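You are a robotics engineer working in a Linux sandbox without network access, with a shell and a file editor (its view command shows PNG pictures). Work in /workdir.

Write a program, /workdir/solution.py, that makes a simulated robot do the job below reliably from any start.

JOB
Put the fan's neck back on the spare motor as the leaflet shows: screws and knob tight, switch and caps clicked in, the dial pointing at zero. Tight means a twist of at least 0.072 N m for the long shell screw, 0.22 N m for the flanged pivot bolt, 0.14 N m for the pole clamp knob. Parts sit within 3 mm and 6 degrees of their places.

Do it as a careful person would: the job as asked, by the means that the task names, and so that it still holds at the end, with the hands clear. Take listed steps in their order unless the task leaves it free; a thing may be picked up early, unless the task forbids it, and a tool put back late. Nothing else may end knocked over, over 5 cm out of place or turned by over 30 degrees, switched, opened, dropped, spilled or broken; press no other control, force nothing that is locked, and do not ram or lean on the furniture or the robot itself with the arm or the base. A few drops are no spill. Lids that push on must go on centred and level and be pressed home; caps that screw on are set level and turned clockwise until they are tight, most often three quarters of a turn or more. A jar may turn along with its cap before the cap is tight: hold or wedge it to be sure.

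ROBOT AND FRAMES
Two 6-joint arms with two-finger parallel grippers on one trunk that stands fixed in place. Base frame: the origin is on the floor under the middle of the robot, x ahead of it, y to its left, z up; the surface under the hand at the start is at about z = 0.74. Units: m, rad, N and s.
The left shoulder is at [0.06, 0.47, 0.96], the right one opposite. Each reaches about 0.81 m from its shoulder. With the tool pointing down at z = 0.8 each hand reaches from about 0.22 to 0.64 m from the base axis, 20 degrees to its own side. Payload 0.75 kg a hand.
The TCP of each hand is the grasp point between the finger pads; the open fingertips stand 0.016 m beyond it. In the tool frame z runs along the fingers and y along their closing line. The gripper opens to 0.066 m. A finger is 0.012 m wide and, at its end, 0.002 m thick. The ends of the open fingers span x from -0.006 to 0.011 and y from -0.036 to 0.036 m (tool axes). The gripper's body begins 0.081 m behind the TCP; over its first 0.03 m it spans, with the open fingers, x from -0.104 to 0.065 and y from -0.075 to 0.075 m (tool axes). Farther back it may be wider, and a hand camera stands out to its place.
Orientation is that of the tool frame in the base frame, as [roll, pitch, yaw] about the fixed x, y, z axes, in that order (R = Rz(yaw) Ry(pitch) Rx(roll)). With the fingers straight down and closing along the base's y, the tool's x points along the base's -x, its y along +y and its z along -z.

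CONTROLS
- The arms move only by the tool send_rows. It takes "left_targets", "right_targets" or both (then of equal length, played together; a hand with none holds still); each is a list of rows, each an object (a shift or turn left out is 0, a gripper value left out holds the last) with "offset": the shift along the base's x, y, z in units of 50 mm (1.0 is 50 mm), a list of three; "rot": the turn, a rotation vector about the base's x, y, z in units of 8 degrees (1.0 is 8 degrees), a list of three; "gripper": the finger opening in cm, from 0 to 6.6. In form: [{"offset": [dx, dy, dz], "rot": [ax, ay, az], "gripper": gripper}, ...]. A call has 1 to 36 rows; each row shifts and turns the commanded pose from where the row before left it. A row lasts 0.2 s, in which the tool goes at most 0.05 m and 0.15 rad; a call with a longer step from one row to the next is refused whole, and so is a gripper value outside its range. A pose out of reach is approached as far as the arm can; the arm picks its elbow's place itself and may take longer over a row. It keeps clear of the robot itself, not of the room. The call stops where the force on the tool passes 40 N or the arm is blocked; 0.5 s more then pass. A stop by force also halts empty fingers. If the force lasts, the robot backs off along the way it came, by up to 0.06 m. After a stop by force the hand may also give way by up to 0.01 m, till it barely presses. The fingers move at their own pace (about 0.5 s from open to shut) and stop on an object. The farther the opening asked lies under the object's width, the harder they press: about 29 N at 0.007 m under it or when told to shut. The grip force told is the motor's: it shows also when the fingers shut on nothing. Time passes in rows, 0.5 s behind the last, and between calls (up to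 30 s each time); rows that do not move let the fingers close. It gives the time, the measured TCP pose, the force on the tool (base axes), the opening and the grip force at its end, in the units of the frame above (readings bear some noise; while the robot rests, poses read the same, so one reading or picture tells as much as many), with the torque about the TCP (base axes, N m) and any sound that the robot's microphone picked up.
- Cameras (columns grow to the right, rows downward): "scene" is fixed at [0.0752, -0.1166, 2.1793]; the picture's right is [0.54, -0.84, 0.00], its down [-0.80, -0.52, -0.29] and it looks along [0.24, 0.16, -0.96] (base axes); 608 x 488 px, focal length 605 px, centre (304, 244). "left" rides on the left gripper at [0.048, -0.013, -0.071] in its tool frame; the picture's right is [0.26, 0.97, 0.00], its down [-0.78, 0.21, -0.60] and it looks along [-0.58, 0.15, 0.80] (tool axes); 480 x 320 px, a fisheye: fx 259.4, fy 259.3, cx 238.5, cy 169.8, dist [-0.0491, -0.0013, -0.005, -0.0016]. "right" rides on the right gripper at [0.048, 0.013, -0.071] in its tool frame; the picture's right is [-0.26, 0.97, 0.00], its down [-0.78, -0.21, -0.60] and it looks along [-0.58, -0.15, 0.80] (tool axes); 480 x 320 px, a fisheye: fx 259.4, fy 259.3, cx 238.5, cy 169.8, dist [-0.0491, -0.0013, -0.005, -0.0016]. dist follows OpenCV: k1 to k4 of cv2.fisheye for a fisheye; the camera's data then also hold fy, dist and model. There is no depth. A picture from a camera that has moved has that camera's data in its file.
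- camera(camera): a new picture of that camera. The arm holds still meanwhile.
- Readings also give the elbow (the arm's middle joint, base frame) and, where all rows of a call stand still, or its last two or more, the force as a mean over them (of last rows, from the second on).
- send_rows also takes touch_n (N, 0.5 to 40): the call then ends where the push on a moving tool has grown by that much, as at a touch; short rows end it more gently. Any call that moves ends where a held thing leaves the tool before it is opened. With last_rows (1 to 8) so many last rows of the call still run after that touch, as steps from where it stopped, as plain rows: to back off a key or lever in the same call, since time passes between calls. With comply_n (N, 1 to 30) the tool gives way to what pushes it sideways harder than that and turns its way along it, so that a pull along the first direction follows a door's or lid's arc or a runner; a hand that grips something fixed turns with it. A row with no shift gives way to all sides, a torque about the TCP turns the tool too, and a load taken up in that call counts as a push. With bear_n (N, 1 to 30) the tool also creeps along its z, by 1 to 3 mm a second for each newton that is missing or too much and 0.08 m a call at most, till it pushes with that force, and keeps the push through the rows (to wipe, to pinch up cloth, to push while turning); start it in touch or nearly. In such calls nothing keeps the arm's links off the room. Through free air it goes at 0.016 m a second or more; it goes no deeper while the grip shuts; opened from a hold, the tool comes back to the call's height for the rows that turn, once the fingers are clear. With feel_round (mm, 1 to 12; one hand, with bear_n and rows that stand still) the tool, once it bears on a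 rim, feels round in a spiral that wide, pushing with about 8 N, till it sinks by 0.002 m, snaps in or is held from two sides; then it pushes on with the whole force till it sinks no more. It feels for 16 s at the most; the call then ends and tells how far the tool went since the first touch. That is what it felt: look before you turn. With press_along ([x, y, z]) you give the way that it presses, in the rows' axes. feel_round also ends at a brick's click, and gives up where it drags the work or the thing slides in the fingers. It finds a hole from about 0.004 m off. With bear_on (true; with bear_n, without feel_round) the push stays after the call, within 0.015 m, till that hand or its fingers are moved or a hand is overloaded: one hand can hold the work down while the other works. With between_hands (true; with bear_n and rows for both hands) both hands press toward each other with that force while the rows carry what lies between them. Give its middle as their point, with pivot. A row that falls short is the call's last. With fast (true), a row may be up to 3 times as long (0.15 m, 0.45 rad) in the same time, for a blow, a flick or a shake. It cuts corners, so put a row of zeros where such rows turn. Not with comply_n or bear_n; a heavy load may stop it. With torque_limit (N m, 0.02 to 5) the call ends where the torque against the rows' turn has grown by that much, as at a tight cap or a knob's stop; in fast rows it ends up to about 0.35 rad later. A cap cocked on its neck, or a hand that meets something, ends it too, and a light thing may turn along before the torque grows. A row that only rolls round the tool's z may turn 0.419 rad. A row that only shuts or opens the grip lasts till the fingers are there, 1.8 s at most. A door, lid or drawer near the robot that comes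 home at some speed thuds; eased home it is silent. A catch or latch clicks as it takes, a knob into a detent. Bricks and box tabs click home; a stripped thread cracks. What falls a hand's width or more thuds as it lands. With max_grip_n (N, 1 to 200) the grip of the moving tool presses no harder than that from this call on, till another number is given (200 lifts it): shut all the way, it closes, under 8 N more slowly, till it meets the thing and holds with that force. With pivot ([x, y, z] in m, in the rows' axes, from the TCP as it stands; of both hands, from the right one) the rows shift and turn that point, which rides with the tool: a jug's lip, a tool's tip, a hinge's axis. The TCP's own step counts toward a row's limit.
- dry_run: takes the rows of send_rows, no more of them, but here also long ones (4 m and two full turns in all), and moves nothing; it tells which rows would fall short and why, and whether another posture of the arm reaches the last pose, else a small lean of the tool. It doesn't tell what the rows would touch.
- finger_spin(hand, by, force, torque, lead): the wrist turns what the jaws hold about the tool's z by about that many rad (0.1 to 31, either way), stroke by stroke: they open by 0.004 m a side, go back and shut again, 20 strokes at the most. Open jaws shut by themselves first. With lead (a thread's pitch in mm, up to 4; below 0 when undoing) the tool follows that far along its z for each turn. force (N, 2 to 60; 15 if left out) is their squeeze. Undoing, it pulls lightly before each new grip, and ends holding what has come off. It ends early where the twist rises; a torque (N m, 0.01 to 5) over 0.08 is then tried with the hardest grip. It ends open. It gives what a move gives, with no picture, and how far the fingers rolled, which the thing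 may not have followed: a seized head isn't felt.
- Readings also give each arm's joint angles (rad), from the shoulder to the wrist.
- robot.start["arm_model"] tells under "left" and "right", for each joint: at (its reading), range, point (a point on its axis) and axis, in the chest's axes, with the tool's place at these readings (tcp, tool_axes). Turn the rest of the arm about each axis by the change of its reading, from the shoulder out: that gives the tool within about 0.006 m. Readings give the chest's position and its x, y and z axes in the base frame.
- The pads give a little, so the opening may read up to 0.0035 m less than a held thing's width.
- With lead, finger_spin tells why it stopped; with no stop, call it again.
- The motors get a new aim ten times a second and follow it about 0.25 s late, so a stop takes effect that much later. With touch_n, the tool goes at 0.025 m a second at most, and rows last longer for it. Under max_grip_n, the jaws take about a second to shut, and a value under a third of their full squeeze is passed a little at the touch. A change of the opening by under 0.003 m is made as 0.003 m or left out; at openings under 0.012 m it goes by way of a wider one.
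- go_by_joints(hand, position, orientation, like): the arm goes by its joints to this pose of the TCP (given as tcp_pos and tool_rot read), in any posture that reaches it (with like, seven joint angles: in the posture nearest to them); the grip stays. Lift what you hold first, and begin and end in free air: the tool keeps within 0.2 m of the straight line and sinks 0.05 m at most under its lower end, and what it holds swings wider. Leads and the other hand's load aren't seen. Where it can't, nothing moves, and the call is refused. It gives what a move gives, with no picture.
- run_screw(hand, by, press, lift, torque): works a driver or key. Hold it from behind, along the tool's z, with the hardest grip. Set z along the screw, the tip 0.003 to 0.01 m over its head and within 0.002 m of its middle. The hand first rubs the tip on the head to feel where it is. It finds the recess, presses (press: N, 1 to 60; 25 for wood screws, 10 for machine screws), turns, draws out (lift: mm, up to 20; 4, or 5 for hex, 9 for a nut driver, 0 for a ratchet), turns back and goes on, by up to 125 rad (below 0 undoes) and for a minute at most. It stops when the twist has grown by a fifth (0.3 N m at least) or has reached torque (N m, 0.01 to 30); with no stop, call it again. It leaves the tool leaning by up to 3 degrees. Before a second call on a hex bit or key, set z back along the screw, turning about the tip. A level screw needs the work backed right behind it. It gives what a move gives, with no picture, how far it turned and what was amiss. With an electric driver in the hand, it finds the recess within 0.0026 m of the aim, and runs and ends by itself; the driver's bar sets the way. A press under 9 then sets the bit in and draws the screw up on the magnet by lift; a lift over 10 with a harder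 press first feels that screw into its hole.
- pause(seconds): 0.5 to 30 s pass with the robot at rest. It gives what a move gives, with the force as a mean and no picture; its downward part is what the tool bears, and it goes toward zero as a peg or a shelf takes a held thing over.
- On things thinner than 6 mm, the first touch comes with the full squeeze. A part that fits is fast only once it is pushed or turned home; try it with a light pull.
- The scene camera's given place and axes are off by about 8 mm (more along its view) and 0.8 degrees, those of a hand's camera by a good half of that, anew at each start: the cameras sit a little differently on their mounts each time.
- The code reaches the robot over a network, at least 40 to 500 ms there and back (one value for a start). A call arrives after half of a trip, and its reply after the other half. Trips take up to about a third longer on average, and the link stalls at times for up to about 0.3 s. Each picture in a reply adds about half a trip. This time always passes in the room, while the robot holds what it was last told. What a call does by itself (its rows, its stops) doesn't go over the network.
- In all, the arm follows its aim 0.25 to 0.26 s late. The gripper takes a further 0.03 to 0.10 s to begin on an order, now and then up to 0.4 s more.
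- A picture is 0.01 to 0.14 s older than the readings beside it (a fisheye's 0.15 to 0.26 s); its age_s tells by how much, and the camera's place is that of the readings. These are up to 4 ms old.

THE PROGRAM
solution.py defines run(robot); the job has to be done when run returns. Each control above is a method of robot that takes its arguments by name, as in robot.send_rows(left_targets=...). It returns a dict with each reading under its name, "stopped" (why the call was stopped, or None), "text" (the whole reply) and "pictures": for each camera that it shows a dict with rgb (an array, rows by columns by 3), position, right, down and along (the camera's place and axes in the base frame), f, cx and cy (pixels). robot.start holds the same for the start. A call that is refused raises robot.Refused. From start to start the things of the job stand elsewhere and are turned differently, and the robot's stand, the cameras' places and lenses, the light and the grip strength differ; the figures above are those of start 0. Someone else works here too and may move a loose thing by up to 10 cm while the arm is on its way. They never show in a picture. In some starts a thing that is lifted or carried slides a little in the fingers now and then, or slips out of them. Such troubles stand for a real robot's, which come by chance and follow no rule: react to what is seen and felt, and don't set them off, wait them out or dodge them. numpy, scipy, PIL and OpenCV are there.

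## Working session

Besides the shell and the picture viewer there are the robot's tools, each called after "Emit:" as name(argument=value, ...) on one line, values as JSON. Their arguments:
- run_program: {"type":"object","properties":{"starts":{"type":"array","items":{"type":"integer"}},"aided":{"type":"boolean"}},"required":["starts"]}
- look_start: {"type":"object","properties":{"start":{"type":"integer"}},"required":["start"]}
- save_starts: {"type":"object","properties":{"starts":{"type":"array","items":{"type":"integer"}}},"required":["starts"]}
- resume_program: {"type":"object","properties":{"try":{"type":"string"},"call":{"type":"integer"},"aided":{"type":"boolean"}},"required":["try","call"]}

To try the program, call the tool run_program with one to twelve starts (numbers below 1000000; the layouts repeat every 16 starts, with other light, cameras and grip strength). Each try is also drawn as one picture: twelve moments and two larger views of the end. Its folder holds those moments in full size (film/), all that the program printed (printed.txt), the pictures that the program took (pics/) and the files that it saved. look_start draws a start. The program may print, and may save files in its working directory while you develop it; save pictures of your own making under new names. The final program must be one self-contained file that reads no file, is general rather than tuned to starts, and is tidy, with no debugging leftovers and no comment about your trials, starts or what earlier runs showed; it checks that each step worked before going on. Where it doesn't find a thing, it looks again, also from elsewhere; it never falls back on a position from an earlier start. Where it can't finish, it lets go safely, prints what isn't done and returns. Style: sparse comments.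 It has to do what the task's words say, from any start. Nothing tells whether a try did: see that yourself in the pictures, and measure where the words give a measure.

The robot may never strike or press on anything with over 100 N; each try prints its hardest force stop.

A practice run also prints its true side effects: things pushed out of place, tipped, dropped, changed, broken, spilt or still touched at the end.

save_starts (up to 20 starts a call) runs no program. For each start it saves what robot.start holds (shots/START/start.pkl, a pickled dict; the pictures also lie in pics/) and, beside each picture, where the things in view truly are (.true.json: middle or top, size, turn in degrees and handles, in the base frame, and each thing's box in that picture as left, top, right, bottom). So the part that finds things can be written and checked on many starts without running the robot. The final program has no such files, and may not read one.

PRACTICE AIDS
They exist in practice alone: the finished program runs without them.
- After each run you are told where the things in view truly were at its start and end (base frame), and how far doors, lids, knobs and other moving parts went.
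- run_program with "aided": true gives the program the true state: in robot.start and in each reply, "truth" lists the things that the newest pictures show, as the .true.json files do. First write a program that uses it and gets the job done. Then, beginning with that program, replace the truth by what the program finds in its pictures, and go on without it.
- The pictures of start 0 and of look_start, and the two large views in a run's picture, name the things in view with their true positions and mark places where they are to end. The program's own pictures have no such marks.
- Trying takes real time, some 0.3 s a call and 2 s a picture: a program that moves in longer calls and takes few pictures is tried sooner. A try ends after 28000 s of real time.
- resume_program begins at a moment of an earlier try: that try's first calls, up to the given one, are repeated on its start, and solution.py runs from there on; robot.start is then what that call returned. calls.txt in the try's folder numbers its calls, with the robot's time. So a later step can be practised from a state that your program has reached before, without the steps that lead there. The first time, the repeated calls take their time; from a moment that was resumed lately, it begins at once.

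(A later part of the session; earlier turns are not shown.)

Emit:
run_program(starts=[97,98,99,100,101,102,103,104,107,108,109,111], aided=true)

```text
start 97: the program ran to its end; ended at 2282 s after 1726 calls; force stops 0; side effects: neck dial is still touched; picture: runs/035_start97/film.png
truly, at the start (base frame, m): toothed tilt ring middle [0.448, -0.105, 0.744], turned -165.0 degrees; lower neck shell middle [0.401, 0.296, 0.757], turned -85.0 degrees; black capacitor middle [0.558, 0.041, 0.755], turned 132.0 degrees; orange terminal block middle [0.471, 0.212, 0.752], turned 23.0 degrees; black pole sleeve middle [0.307, 0.102, 0.756], turned -17.0 degrees; upper neck shell middle [0.347, 0.461, 0.758], turned 145.0 degrees; red fibre washer middle [0.292, -0.098, 0.742], turned -89.0 degrees; rotary speed switch middle [0.479, -0.04, 0.771], turned -48.0 degrees; flanged pivot bolt middle [0.35, -0.188, 0.747], turned -29.0 degrees; grey pivot cap middle [0.451, -0.181, 0.747], turned 91.0 degrees; pointer dial middle [0.366, -0.121, 0.751], turned -176.0 degrees; rubber cord bush middle [0.457, 0.024, 0.749], turned -122.0 degrees; pole clamp knob middle [0.592, -0.212, 0.753], turned -6.0 degrees; yellow cross screwdriver middle [0.519, -0.225, 0.848], turned 83.0 degrees
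truly, at the end (base frame, m): toothed tilt ring middle [0.51, 0.13, 0.802], turned -75.0 degrees; lower neck shell middle [0.429, 0.131, 0.803], turned -91.0 degrees; black pole sleeve middle [0.363, 0.131, 0.816], turned 89.0 degrees; upper neck shell middle [0.409, 0.131, 0.834], turned -91.0 degrees; long shell screw middle [0.439, 0.166, 0.827], turned -137.0 degrees; grey pivot cap middle [0.51, 0.13, 0.823], turned 121.0 degrees; pointer dial middle [0.438, 0.13, 0.868], turned -91.0 degrees; rubber cord bush middle [0.467, 0.131, 0.856], turned -101.0 degrees; pole clamp knob middle [0.358, 0.132, 0.85], turned -46.0 degrees; new propeller middle [0.368, -0.616, 0.757], turned -40.0 degrees; yellow cross screwdriver middle [0.52, -0.225, 0.848], turned 95.0 degrees; black guard pin middle [0.391, -0.81, 0.876], turned -90.0 degrees; leaflet middle [0.663, 0.468, 0.873], turned -89.0 degrees
et('mark',s.n)>CFG.get('calls',260): raise SystemExit('limit')
                                                                                             ^^^^^^^^^^^^^^^^^^^^^^^^^
SystemExit: limit

start 98: the program ran to its end; ended at 2133 s after 1670 calls; force stops 0; side effects: none; picture: runs/035_start98/film.png
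truly, at the start (base frame, m): toothed tilt ring middle [0.543, 0.132, 0.744], turned -62.0 degrees; lower neck shell middle [0.484, 0.416, 0.757], turned -75.0 degrees; black capacitor middle [0.344, -0.026, 0.755], turned -145.0 degrees; orange terminal block middle [0.395, -0.008, 0.752], turned 124.0 degrees; black pole sleeve middle [0.338, 0.413, 0.756], turned 9.0 degrees; upper neck shell middle [0.416, 0.599, 0.758], turned 66.0 degrees; red fibre washer middle [0.347, 0.028, 0.742], turned -106.0 degrees; rotary speed switch middle [0.462, 0.123, 0.754], turned -151.0 degrees; flanged pivot bolt middle [0.506, 0.143, 0.747], turned 95.0 degrees; grey pivot cap middle [0.447, -0.219, 0.747], turned -53.0 degrees; pointer dial middle [0.474, -0.054, 0.751], turned -176.0 degrees; rubber cord bush middle [0.27, 0.153, 0.749], turned -150.0 degrees; pole clamp knob middle [0.604, -0.101, 0.753], turned -80.0 degrees; yellow cross screwdriver middle [0.519, -0.125, 0.848], turned 83.0 degrees
truly, at the end (base frame, m): toothed tilt ring middle [0.511, 0.23, 0.802], turned -90.0 degrees; lower neck shell middle [0.429, 0.231, 0.803], turned -91.0 degrees; upper neck shell middle [0.409, 0.231, 0.834], turned -91.0 degrees; long shell screw middle [0.438, 0.266, 0.827], turned -91.0 degrees; long shell screw middle [0.437, 0.196, 0.827], turned -126.0 degrees; grey pivot cap middle [0.51, 0.23, 0.823], turned 18.0 degrees; pointer dial middle [0.438, 0.231, 0.858], turned -88.0 degrees; rubber cord bush middle [0.467, 0.23, 0.856], turned -119.0 degrees; pole clamp knob middle [0.358, 0.232, 0.85], turned -94.0 degrees; new propeller middle [0.368, -0.516, 0.757], turned -40.0 degrees; yellow cross screwdriver middle [0.519, -0.126, 0.848], turned 78.0 degrees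; cracked propeller middle [0.458, -0.829, 0.874], turned -70.0 degrees; small rear guard middle [0.465, -0.82, 0.855], turned -90.0 degrees; small guard nut middle [0.455, -0.82, 0.842], turned -90.0 degrees
FAILED bolt the left arm was stopped
et('mark',s.n)>CFG.get('calls',260): raise SystemExit('limit')
                                                                                             ^^^^^^^^^^^^^^^^^^^^^^^^^
SystemExit: limit

start 99: the program ran to its end; ended at 1668 s after 1262 calls; force stops 0; side effects: none; picture: runs/035_start99/film.png
truly, at the start (base frame, m): toothed tilt ring middle [0.46, -0.199, 0.744], turned -86.0 degrees; lower neck shell middle [0.344, 0.428, 0.757], turned 116.0 degrees; black capacitor middle [0.279, 0.221, 0.755], turned -24.0 degrees; orange terminal block middle [0.409, 0.213, 0.752], turned -40.0 degrees; black pole sleeve middle [0.391, 0.043, 0.756], turned -176.0 degrees; upper neck shell middle [0.313, 0.626, 0.758], turned 71.0 degrees; red fibre washer middle [0.23, 0.034, 0.742], turned -117.0 degrees; rotary speed switch middle [0.426, 0.125, 0.754], turned 141.0 degrees; long shell screw middle [0.505, 0.108, 0.766], turned -90.0 degrees; long shell screw middle [0.505, 0.08, 0.766], turned -90.0 degrees; flanged pivot bolt middle [0.525, -0.015, 0.747], turned -140.0 degrees; grey pivot cap middle [0.384, -0.057, 0.747], turned -66.0 degrees; pointer dial middle [0.46, 0.033, 0.751], turned -77.0 degrees; rubber cord bush middle [0.297, 0.071, 0.749], turned 103.0 degrees; pole clamp knob middle [0.587, 0.036, 0.753], turned -15.0 degrees; yellow cross screwdriver middle [0.469, -0.075, 0.848], turned 83.0 degrees
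truly, at the end (base frame, m): toothed tilt ring middle [0.46, 0.28, 0.802], turned -1.0 degrees; lower neck shell middle [0.38, 0.28, 0.803], turned -90.0 degrees; black pole sleeve middle [0.315, 0.28, 0.816], turned -90.0 degrees; upper neck shell middle [0.36, 0.281, 0.834], turned -90.0 degrees; long shell screw middle [0.389, 0.245, 0.827], turned -31.0 degrees; grey pivot cap middle [0.46, 0.28, 0.823], turned -6.0 degrees; pointer dial middle [0.389, 0.28, 0.858], turned -91.0 degrees; rubber cord bush middle [0.418, 0.281, 0.856], turned 133.0 degrees; pole clamp knob middle [0.309, 0.281, 0.85], turned -44.0 degrees; new propeller middle [0.318, -0.466, 0.757], turned -40.0 degrees; cracked propeller middle [0.408, -0.779, 0.874], turned -70.0 degrees; small rear guard middle [0.415, -0.77, 0.855], turned -90.0 degrees; leaflet middle [0.613, 0.643, 0.873], turned -92.0 degrees; black guard pin middle [0.532, -0.77, 0.876], turned -90.0 degrees

start 100: the program ran to its end; ended at 1682 s after 1246 calls; force stops 0; side effects: none; picture: runs/035_start100/film.png
truly, at the start (base frame, m): toothed tilt ring middle [0.348, -0.101, 0.744], turned -146.0 degrees; lower neck shell middle [0.429, 0.473, 0.757], turned 18.0 degrees; black capacitor middle [0.302, 0.246, 0.755], turned -19.0 degrees; orange terminal block middle [0.466, -0.066, 0.752], turned -158.0 degrees; black pole sleeve middle [0.285, 0.352, 0.756], turned -16.0 degrees; upper neck shell middle [0.46, 0.652, 0.758], turned 91.0 degrees; red fibre washer middle [0.329, -0.028, 0.742], turned -75.0 degrees; rotary speed switch middle [0.483, 0.164, 0.754], turned -4.0 degrees; long shell screw middle [0.555, 0.158, 0.766], turned -90.0 degrees; long shell screw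 middle [0.555, 0.13, 0.766], turned -90.0 degrees; flanged pivot bolt middle [0.313, 0.07, 0.747], turned -145.0 degrees; grey pivot cap middle [0.411, 0.038, 0.747], turned 62.0 degrees; pointer dial middle [0.399, 0.107, 0.751], turned -79.0 degrees; rubber cord bush middle [0.532, 0.241, 0.749], turned -175.0 degrees; pole clamp knob middle [0.507, 0.113, 0.753], turned -10.0 degrees; yellow cross screwdriver middle [0.519, -0.025, 0.848], turned 83.0 degrees
truly, at the end (base frame, m): toothed tilt ring middle [0.51, 0.33, 0.802], turned -103.0 degrees; lower neck shell middle [0.429, 0.331, 0.803], turned -91.0 degrees; black pole sleeve middle [0.364, 0.333, 0.816], turned -93.0 degrees; upper neck shell middle [0.409, 0.331, 0.834], turned -92.0 degrees; long shell screw middle [0.439, 0.366, 0.828], turned -37.0 degrees; long shell screw middle [0.402, 0.226, 0.747], turned 141.0 degrees; grey pivot cap middle [0.51, 0.33, 0.823], turned 105.0 degrees; pointer dial middle [0.438, 0.331, 0.858], turned -92.0 degrees; rubber cord bush middle [0.467, 0.329, 0.856], turned -167.0 degrees; pole clamp knob middle [0.358, 0.333, 0.85], turned -2.0 degrees; black guard pin middle [0.391, -0.61, 0.876], turned -90.0 degrees; new propeller middle [0.368, -0.416, 0.757], turned -40.0 degrees; cracked propeller middle [0.458, -0.729, 0.874], turned -70.0 degrees; small rear guard middle [0.465, -0.72, 0.855], turned -90.0 degrees; small guard nut middle [0.455, -0.72, 0.842], turned -90.0 degrees; black guard pin middle [0.392, -0.83, 0.876], turned -90.0 degrees
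FAILED screw2 there is no way to take the right shell screw

start 101: the program ran to its end; ended at 2429 s after 1832 calls; force stops 0; side effects: neck dial is still touched; picture: runs/035_start101/film.png
truly, at the start (base frame, m): toothed tilt ring middle [0.304, -0.081, 0.744], turned 172.0 degrees; lower neck shell middle [0.396, 0.304, 0.757], turned -92.0 degrees; black capacitor middle [0.427, -0.306, 0.755], turned 100.0 degrees; orange terminal block middle [0.515, 0.048, 0.752], turned 177.0 degrees; black pole sleeve middle [0.31, 0.212, 0.756], turned 105.0 degrees; upper neck shell middle [0.43, 0.453, 0.758], turned 58.0 degrees; red fibre washer middle [0.322, -0.14, 0.747], turned -113.0 degrees; rotary speed switch middle [0.474, -0.047, 0.754], turned 62.0 degrees; long shell screw middle [0.555, -0.042, 0.766], turned -90.0 degrees; long shell screw middle [0.555, -0.07, 0.766], turned -90.0 degrees; flanged pivot bolt middle [0.376, 0.124, 0.757], turned -104.0 degrees; grey pivot cap middle [0.399, -0.101, 0.747], turned -168.0 degrees; pointer dial middle [0.435, -0.234, 0.751], turned -80.0 degrees; rubber cord bush middle [0.483, -0.139, 0.749], turned -112.0 degrees; pole clamp knob middle [0.632, -0.196, 0.753], turned 147.0 degrees; yellow cross screwdriver middle [0.519, -0.225, 0.848], turned 83.0 degrees
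truly, at the end (base frame, m): toothed tilt ring middle [0.51, 0.13, 0.802], turned -142.0 degrees; lower neck shell middle [0.43, 0.13, 0.803], turned -91.0 degrees; upper neck shell middle [0.41, 0.13, 0.834], turned -90.0 degrees; long shell screw middle [0.439, 0.165, 0.827], turned -5.0 degrees; long shell screw middle [0.438, 0.095, 0.827], turned -66.0 degrees; grey pivot cap middle [0.51, 0.13, 0.823], turned -108.0 degrees; pointer dial middle [0.439, 0.13, 0.892], turned -94.0 degrees; rubber cord bush middle [0.468, 0.129, 0.856], turned -150.0 degrees; pole clamp knob middle [0.359, 0.13, 0.85], turned 119.0 degrees; new propeller middle [0.368, -0.616, 0.757], turned -40.0 degrees; yellow cross screwdriver middle [0.522, -0.226, 0.848], turned 101.0 degrees; black guard pin middle [0.391, -0.81, 0.876], turned -90.0 degrees
et('mark',s.n)>CFG.get('calls',260): raise SystemExit('limit')
                                                                                             ^^^^^^^^^^^^^^^^^^^^^^^^^
SystemExit: limit

start 102: the program ran to its end; ended at 2276 s after 1699 calls; force stops 0; side effects: none; picture: runs/035_start102/film.png
truly, at the start (base frame, m): toothed tilt ring middle [0.316, 0.069, 0.744], turned -115.0 degrees; lower neck shell middle [0.373, 0.45, 0.757], turned 99.0 degrees; black capacitor middle [0.268, 0.267, 0.755], turned -115.0 degrees; orange terminal block middle [0.455, -0.203, 0.752], turned 57.0 degrees; black pole sleeve middle [0.525, 0.158, 0.756], turned -43.0 degrees; upper neck shell middle [0.394, 0.613, 0.758], turned -6.0 degrees; red fibre washer middle [0.229, 0.063, 0.742], turned -56.0 degrees; rotary speed switch middle [0.416, 0.143, 0.754], turned -143.0 degrees; long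 shell screw middle [0.505, 0.108, 0.766], turned -90.0 degrees; long shell screw middle [0.505, 0.08, 0.766], turned -90.0 degrees; grey pivot cap middle [0.362, -0.182, 0.747], turned 143.0 degrees; pointer dial middle [0.409, 0.031, 0.751], turned -112.0 degrees; rubber cord bush middle [0.297, 0.158, 0.755], turned 26.0 degrees; pole clamp knob middle [0.443, 0.028, 0.759], turned -131.0 degrees; yellow cross screwdriver middle [0.469, -0.075, 0.848], turned 83.0 degrees; new propeller middle [0.318, -0.466, 0.757], turned -40.0 degrees
truly, at the end (base frame, m): toothed tilt ring middle [0.46, 0.28, 0.802], turned -71.0 degrees; lower neck shell middle [0.379, 0.281, 0.803], turned -91.0 degrees; black pole sleeve middle [0.314, 0.282, 0.816], turned -91.0 degrees; upper neck shell middle [0.358, 0.281, 0.834], turned -91.0 degrees; long shell screw middle [0.388, 0.316, 0.827], turned -80.0 degrees; long shell screw middle [0.387, 0.246, 0.827], turned -89.0 degrees; grey pivot cap middle [0.46, 0.28, 0.823], turned -157.0 degrees; pointer dial middle [0.388, 0.28, 0.858], turned -92.0 degrees; rubber cord bush middle [0.416, 0.28, 0.856], turned 55.0 degrees; pole clamp knob middle [0.307, 0.282, 0.85], turned 4.0 degrees; black guard pin middle [0.341, -0.66, 0.876], turned -90.0 degrees; new propeller middle [0.318, -0.466, 0.757], turned -40.0 degrees; cracked propeller middle [0.408, -0.779, 0.874], turned -70.0 degrees; small rear guard middle [0.415, -0.77, 0.855], turned -90.0 degrees; small guard nut middle [0.405, -0.77, 0.842], turned -90.0 degrees; yellow cross screwdriver middle [0.471, -0.076, 0.848], turned 95.0 degrees
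et('mark',s.n)>CFG.get('calls',260): raise SystemExit('limit')
                                                                                             ^^^^^^^^^^^^^^^^^^^^^^^^^
SystemExit: limit

start 103: the program ran to its end; ended at 1682 s after 1218 calls; force stops 0; side effects: none; picture: runs/035_start103/film.png
truly, at the start (base frame, m): toothed tilt ring middle [0.298, 0.03, 0.744], turned -64.0 degrees; lower neck shell middle [0.412, 0.389, 0.757], turned 90.0 degrees; black capacitor middle [0.454, -0.03, 0.755], turned -50.0 degrees; orange terminal block middle [0.441, 0.087, 0.752], turned 76.0 degrees; black pole sleeve middle [0.396, 0.021, 0.756], turned 86.0 degrees; upper neck shell middle [0.439, 0.626, 0.758], turned -145.0 degrees; red fibre washer middle [0.271, -0.096, 0.742], turned -62.0 degrees; rotary speed switch middle [0.518, 0.112, 0.754], turned 90.0 degrees; long shell screw middle [0.555, 0.058, 0.766], turned -90.0 degrees; long shell screw middle [0.555, 0.03, 0.766], turned -90.0 degrees; flanged pivot bolt middle [0.408, 0.101, 0.755], turned -7.0 degrees; grey pivot cap middle [0.361, -0.043, 0.747], turned -80.0 degrees; pointer dial middle [0.458, -0.167, 0.751], turned 1.0 degrees; rubber cord bush middle [0.289, 0.131, 0.749], turned -165.0 degrees; pole clamp knob middle [0.644, -0.033, 0.753], turned 115.0 degrees; yellow cross screwdriver middle [0.519, -0.125, 0.848], turned 83.0 degrees
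truly, at the end (base frame, m): toothed tilt ring middle [0.51, 0.23, 0.802], turned -2.0 degrees; lower neck shell middle [0.429, 0.229, 0.803], turned -89.0 degrees; upper neck shell middle [0.408, 0.228, 0.834], turned -89.0 degrees; long shell screw middle [0.438, 0.264, 0.827], turned -90.0 degrees; grey pivot cap middle [0.51, 0.23, 0.823], turned -19.0 degrees; pointer dial middle [0.438, 0.229, 0.858], turned -90.0 degrees; rubber cord bush middle [0.466, 0.228, 0.856], turned -135.0 degrees; pole clamp knob middle [0.644, -0.033, 0.753], turned 115.0 degrees; new propeller middle [0.368, -0.516, 0.757], turned -40.0 degrees; black guard pin middle [0.391, -0.71, 0.876], turned -90.0 degrees; cracked propeller middle [0.458, -0.829, 0.874], turned -70.0 degrees; small rear guard middle [0.465, -0.82, 0.855], turned -90.0 degrees; small guard nut middle [0.455, -0.82, 0.842], turned -90.0 degrees; yellow cross screwdriver middle [0.522, -0.126, 0.848], turned 114.0 degrees
FAILED knob there is no way to take the clamp knob

start 104: the program ran to its end; ended at 1988 s after 1550 calls; force stops 0; side effects: none; picture: runs/035_start104/film.png
truly, at the start (base frame, m): toothed tilt ring middle [0.298, -0.193, 0.744], turned -39.0 degrees; lower neck shell middle [0.359, 0.344, 0.757], turned 55.0 degrees; black capacitor middle [0.509, 0.315, 0.755], turned -6.0 degrees; orange terminal block middle [0.44, -0.035, 0.752], turned 152.0 degrees; black pole sleeve middle [0.622, 0.04, 0.756], turned 44.0 degrees; upper neck shell middle [0.349, 0.564, 0.758], turned 127.0 degrees; red fibre washer middle [0.266, -0.04, 0.742], turned -85.0 degrees; rotary speed switch middle [0.474, 0.119, 0.754], turned 52.0 degrees; long shell screw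 middle [0.555, 0.058, 0.766], turned -90.0 degrees; long shell screw middle [0.555, 0.03, 0.766], turned -90.0 degrees; flanged pivot bolt middle [0.317, -0.027, 0.747], turned 148.0 degrees; grey pivot cap middle [0.38, 0.023, 0.747], turned -152.0 degrees; pointer dial middle [0.531, -0.202, 0.751], turned -5.0 degrees; rubber cord bush middle [0.308, 0.013, 0.749], turned -105.0 degrees; pole clamp knob middle [0.497, -0.057, 0.753], turned 174.0 degrees; yellow cross screwdriver middle [0.519, -0.125, 0.848], turned 83.0 degrees
truly, at the end (base frame, m): toothed tilt ring middle [0.51, 0.23, 0.802], turned 51.0 degrees; lower neck shell middle [0.429, 0.23, 0.803], turned -90.0 degrees; black pole sleeve middle [0.365, 0.231, 0.816], turned -90.0 degrees; upper neck shell middle [0.409, 0.23, 0.834], turned -91.0 degrees; long shell screw middle [0.438, 0.195, 0.827], turned -84.0 degrees; grey pivot cap middle [0.51, 0.23, 0.823], turned -107.0 degrees; pointer dial middle [0.438, 0.23, 0.858], turned -92.0 degrees; rubber cord bush middle [0.467, 0.23, 0.856], turned -84.0 degrees; pole clamp knob middle [0.358, 0.231, 0.85], turned -136.0 degrees; new propeller middle [0.368, -0.516, 0.757], turned -40.0 degrees; black guard pin middle [0.391, -0.71, 0.876], turned -90.0 degrees; cracked propeller middle [0.458, -0.829, 0.874], turned -70.0 degrees; small rear guard middle [0.465, -0.82, 0.855], turned -90.0 degrees; small guard nut middle [0.455, -0.82, 0.842], turned -90.0 degrees; yellow cross screwdriver middle [0.519, -0.126, 0.848], turned 84.0 degrees; leaflet middle [0.674, 0.61, 0.873], turned -96.0 degrees

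start 107: the program ran to its end; ended at 1823 s after 1439 calls; force stops 0; side effects: none; picture: runs/035_start107/film.png
truly, at the start (base frame, m): toothed tilt ring middle [0.48, -0.148, 0.744], turned 77.0 degrees; lower neck shell middle [0.579, 0.463, 0.757], turned 180.0 degrees; black capacitor middle [0.44, 0.468, 0.755], turned -3.0 degrees; orange terminal block middle [0.471, 0.213, 0.752], turned -41.0 degrees; black pole sleeve middle [0.334, -0.083, 0.756], turned 46.0 degrees; upper neck shell middle [0.424, 0.646, 0.758], turned 12.0 degrees; red fibre washer middle [0.352, -0.013, 0.742], turned -76.0 degrees; rotary speed switch middle [0.478, 0.143, 0.754], turned 128.0 degrees; long shell screw middle [0.555, 0.108, 0.766], turned -90.0 degrees; long shell screw middle [0.555, 0.08, 0.766], turned -90.0 degrees; flanged pivot bolt middle [0.305, 0.044, 0.747], turned 63.0 degrees; grey pivot cap middle [0.276, 0.044, 0.747], turned -110.0 degrees; pointer dial middle [0.473, 0.058, 0.751], turned 1.0 degrees; rubber cord bush middle [0.347, 0.178, 0.755], turned -87.0 degrees; pole clamp knob middle [0.467, -0.021, 0.753], turned -137.0 degrees; yellow cross screwdriver middle [0.519, -0.075, 0.848], turned 83.0 degrees
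truly, at the end (base frame, m): toothed tilt ring middle [0.51, 0.28, 0.802], turned 81.0 degrees; lower neck shell middle [0.429, 0.279, 0.803], turned -90.0 degrees; black pole sleeve middle [0.362, 0.279, 0.816], turned 90.0 degrees; upper neck shell middle [0.409, 0.28, 0.834], turned -90.0 degrees; long shell screw middle [0.438, 0.314, 0.827], turned -99.0 degrees; grey pivot cap middle [0.51, 0.28, 0.823], turned -67.0 degrees; pointer dial middle [0.438, 0.279, 0.858], turned -90.0 degrees; rubber cord bush middle [0.467, 0.28, 0.856], turned -79.0 degrees; pole clamp knob middle [0.358, 0.28, 0.85], turned -1.0 degrees; black guard pin middle [0.391, -0.66, 0.876], turned -90.0 degrees; new propeller middle [0.368, -0.466, 0.757], turned -40.0 degrees; cracked propeller middle [0.458, -0.779, 0.874], turned -70.0 degrees; small rear guard middle [0.465, -0.77, 0.855], turned -90.0 degrees; small guard nut middle [0.455, -0.77, 0.842], turned -90.0 degrees; black guard pin middle [0.582, -0.77, 0.876], turned -90.0 degrees; black guard pin middle [0.392, -0.88, 0.876], turned -90.0 degrees

start 108: the program ran to its end; ended at 2676 s after 1920 calls; force stops 3, the hardest at 53 N; side effects: none; picture: runs/035_start108/film.png
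truly, at the start (base frame, m): toothed tilt ring middle [0.296, -0.024, 0.744], turned 44.0 degrees; lower neck shell middle [0.415, 0.333, 0.757], turned -118.0 degrees; black capacitor middle [0.49, -0.031, 0.755], turned -98.0 degrees; orange terminal block middle [0.303, 0.2, 0.752], turned 54.0 degrees; black pole sleeve middle [0.628, 0.032, 0.756], turned -171.0 degrees; upper neck shell middle [0.361, 0.579, 0.758], turned -83.0 degrees; red fibre washer middle [0.38, -0.013, 0.742], turned -93.0 degrees; rotary speed switch middle [0.498, 0.118, 0.754], turned 153.0 degrees; flanged pivot bolt middle [0.321, 0.035, 0.749], turned -100.0 degrees; grey pivot cap middle [0.442, -0.158, 0.747], turned -40.0 degrees; pointer dial middle [0.404, -0.072, 0.751], turned -119.0 degrees; rubber cord bush middle [0.403, -0.266, 0.749], turned -106.0 degrees; pole clamp knob middle [0.638, -0.11, 0.753], turned -64.0 degrees; yellow cross screwdriver middle [0.519, -0.175, 0.848], turned 83.0 degrees
truly, at the end (base frame, m): toothed tilt ring middle [0.51, 0.181, 0.802], turned 94.0 degrees; lower neck shell middle [0.429, 0.179, 0.803], turned -89.0 degrees; black pole sleeve middle [0.639, -0.002, 0.756], turned -126.0 degrees; upper neck shell middle [0.409, 0.178, 0.834], turned -89.0 degrees; long shell screw middle [0.437, 0.214, 0.827], turned -173.0 degrees; long shell screw middle [0.438, 0.144, 0.827], turned -139.0 degrees; grey pivot cap middle [0.51, 0.18, 0.823], turned -26.0 degrees; pointer dial middle [0.438, 0.179, 0.858], turned -88.0 degrees; rubber cord bush middle [0.467, 0.179, 0.856], turned -46.0 degrees; pole clamp knob middle [0.358, 0.176, 0.85], turned -89.0 degrees; new propeller middle [0.368, -0.566, 0.757], turned -40.0 degrees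; black guard pin middle [0.392, -0.76, 0.876], turned -90.0 degrees; yellow cross screwdriver middle [0.519, -0.173, 0.848], turned 66.0 degrees; leaflet middle [0.656, 0.563, 0.873], turned -88.0 degrees
FAILED sleeve the left arm was stopped
et('mark',s.n)>CFG.get('calls',260): raise SystemExit('limit')
                                                                                             ^^^^^^^^^^^^^^^^^^^^^^^^^
SystemExit: limit

start 109: the program ran to its end; ended at 2479 s after 1207 calls; force stops 0; side effects: none; picture: runs/035_start109/film.png
truly, at the start (base frame, m): toothed tilt ring middle [0.695, -0.307, 0.744], turned -5.0 degrees; lower neck shell middle [0.494, 0.167, 0.757], turned -82.0 degrees; black capacitor middle [0.384, -0.395, 0.755], turned 152.0 degrees; orange terminal block middle [0.328, 0.12, 0.752], turned 139.0 degrees; black pole sleeve middle [0.663, -0.205, 0.756], turned -48.0 degrees; upper neck shell middle [0.404, 0.382, 0.758], turned 144.0 degrees; red fibre washer middle [0.334, -0.329, 0.742], turned -103.0 degrees; rotary speed switch middle [0.484, -0.085, 0.754], turned -2.0 degrees; flanged pivot bolt middle [0.66, -0.266, 0.747], turned -81.0 degrees; grey pivot cap middle [0.385, -0.243, 0.747], turned 70.0 degrees; pointer dial middle [0.501, -0.264, 0.751], turned 38.0 degrees; rubber cord bush middle [0.521, -0.136, 0.749], turned 126.0 degrees; pole clamp knob middle [0.482, -0.19, 0.753], turned 154.0 degrees; yellow cross screwdriver middle [0.519, -0.325, 0.848], turned 83.0 degrees
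truly, at the end (base frame, m): toothed tilt ring middle [0.51, 0.03, 0.802], turned -6.0 degrees; lower neck shell middle [0.429, 0.032, 0.803], turned -91.0 degrees; upper neck shell middle [0.408, 0.032, 0.834], turned -91.0 degrees; red fibre washer middle [0.509, 0.03, 0.818], turned 16.0 degrees; long shell screw middle [0.41, -0.121, 0.743], turned 155.0 degrees; flanged pivot bolt middle [0.51, 0.03, 0.817], turned -136.0 degrees; grey pivot cap middle [0.385, -0.243, 0.747], turned 70.0 degrees; pointer dial middle [0.501, -0.264, 0.751], turned 38.0 degrees; rubber cord bush middle [0.521, -0.136, 0.749], turned 126.0 degrees; pole clamp knob middle [0.482, -0.19, 0.753], turned 154.0 degrees; yellow cross screwdriver middle [0.519, -0.325, 0.848], turned 83.0 degrees; new propeller middle [0.368, -0.716, 0.757], turned -40.0 degrees
FAILED screw2 there is no way to take the right shell screw
et('mark',s.n)>CFG.get('calls',260): raise SystemExit('limit')
                                                                                             ^^^^^^^^^^^^^^^^^^^^^^^^^
SystemExit: limit

start 111: the program ran to its end; ended at 1895 s after 1535 calls; force stops 0; side effects: neck dial is still touched; picture: runs/035_start111/film.png
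truly, at the start (base frame, m): toothed tilt ring middle [0.386, -0.28, 0.744], turned -112.0 degrees; lower neck shell middle [0.445, 0.368, 0.757], turned -53.0 degrees; black capacitor middle [0.381, 0.058, 0.755], turned 163.0 degrees; orange terminal block middle [0.383, -0.027, 0.752], turned 95.0 degrees; black pole sleeve middle [0.26, 0.284, 0.756], turned -175.0 degrees; upper neck shell middle [0.329, 0.558, 0.758], turned 104.0 degrees; red fibre washer middle [0.307, -0.085, 0.742], turned -62.0 degrees; rotary speed switch middle [0.451, 0.046, 0.754], turned -146.0 degrees; flanged pivot bolt middle [0.542, -0.093, 0.747], turned 16.0 degrees; grey pivot cap middle [0.367, -0.108, 0.747], turned 79.0 degrees; pointer dial middle [0.428, -0.107, 0.751], turned -122.0 degrees; rubber cord bush middle [0.29, 0.116, 0.749], turned -1.0 degrees; pole clamp knob middle [0.531, -0.16, 0.753], turned 46.0 degrees; yellow cross screwdriver middle [0.469, -0.175, 0.848], turned 83.0 degrees; new propeller middle [0.318, -0.566, 0.757], turned -40.0 degrees
truly, at the end (base frame, m): toothed tilt ring middle [0.46, 0.18, 0.802], turned -20.0 degrees; lower neck shell middle [0.379, 0.179, 0.803], turned -90.0 degrees; upper neck shell middle [0.359, 0.179, 0.834], turned -90.0 degrees; long shell screw middle [0.388, 0.214, 0.827], turned -106.0 degrees; grey pivot cap middle [0.46, 0.18, 0.823], turned 140.0 degrees; pointer dial middle [0.388, 0.179, 0.858], turned -90.0 degrees; rubber cord bush middle [0.417, 0.18, 0.856], turned 24.0 degrees; pole clamp knob middle [0.308, 0.179, 0.85], turned 1.0 degrees; new propeller middle [0.318, -0.566, 0.757], turned -40.0 degrees; black guard pin middle [0.341, -0.76, 0.876], turned -90.0 degrees; yellow cross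 screwdriver middle [0.472, -0.176, 0.848], turned 102.0 degrees; cracked propeller middle [0.408, -0.879, 0.874], turned -70.0 degrees; small rear guard middle [0.415, -0.87, 0.855], turned -90.0 degrees; small guard nut middle [0.405, -0.87, 0.842], turned -90.0 degrees
et('mark',s.n)>CFG.get('calls',260): raise SystemExit('limit')
                                                                                             ^^^^^^^^^^^^^^^^^^^^^^^^^
SystemExit: limit
```

```bash
cd /workdir; ls; wc -l src/*; ls runs | tail -20
```

```text
cases
dev
pics
runs
shots
solution.py
src
src_031
src_033
src_034
start0
v
   307 src/a_geom.py
   194 src/b_shapes.py
   194 src/c_vision.py
   360 src/d_arm.py
   146 src/e_parts.py
   182 src/f_room.py
   207 src/g_hands.py
   336 src/h_search.py
   230 src/i_driver.py
   208 src/j_job.py
  2364 total
034_start73
034_start74
034_start75
034_start76
034_start78
034_start79
034_start80
034_start93
035_start100
035_start101
035_start102
035_start103
035_start104
035_start107
035_start108
035_start109
035_start111
035_start97
035_start98
035_start99
```

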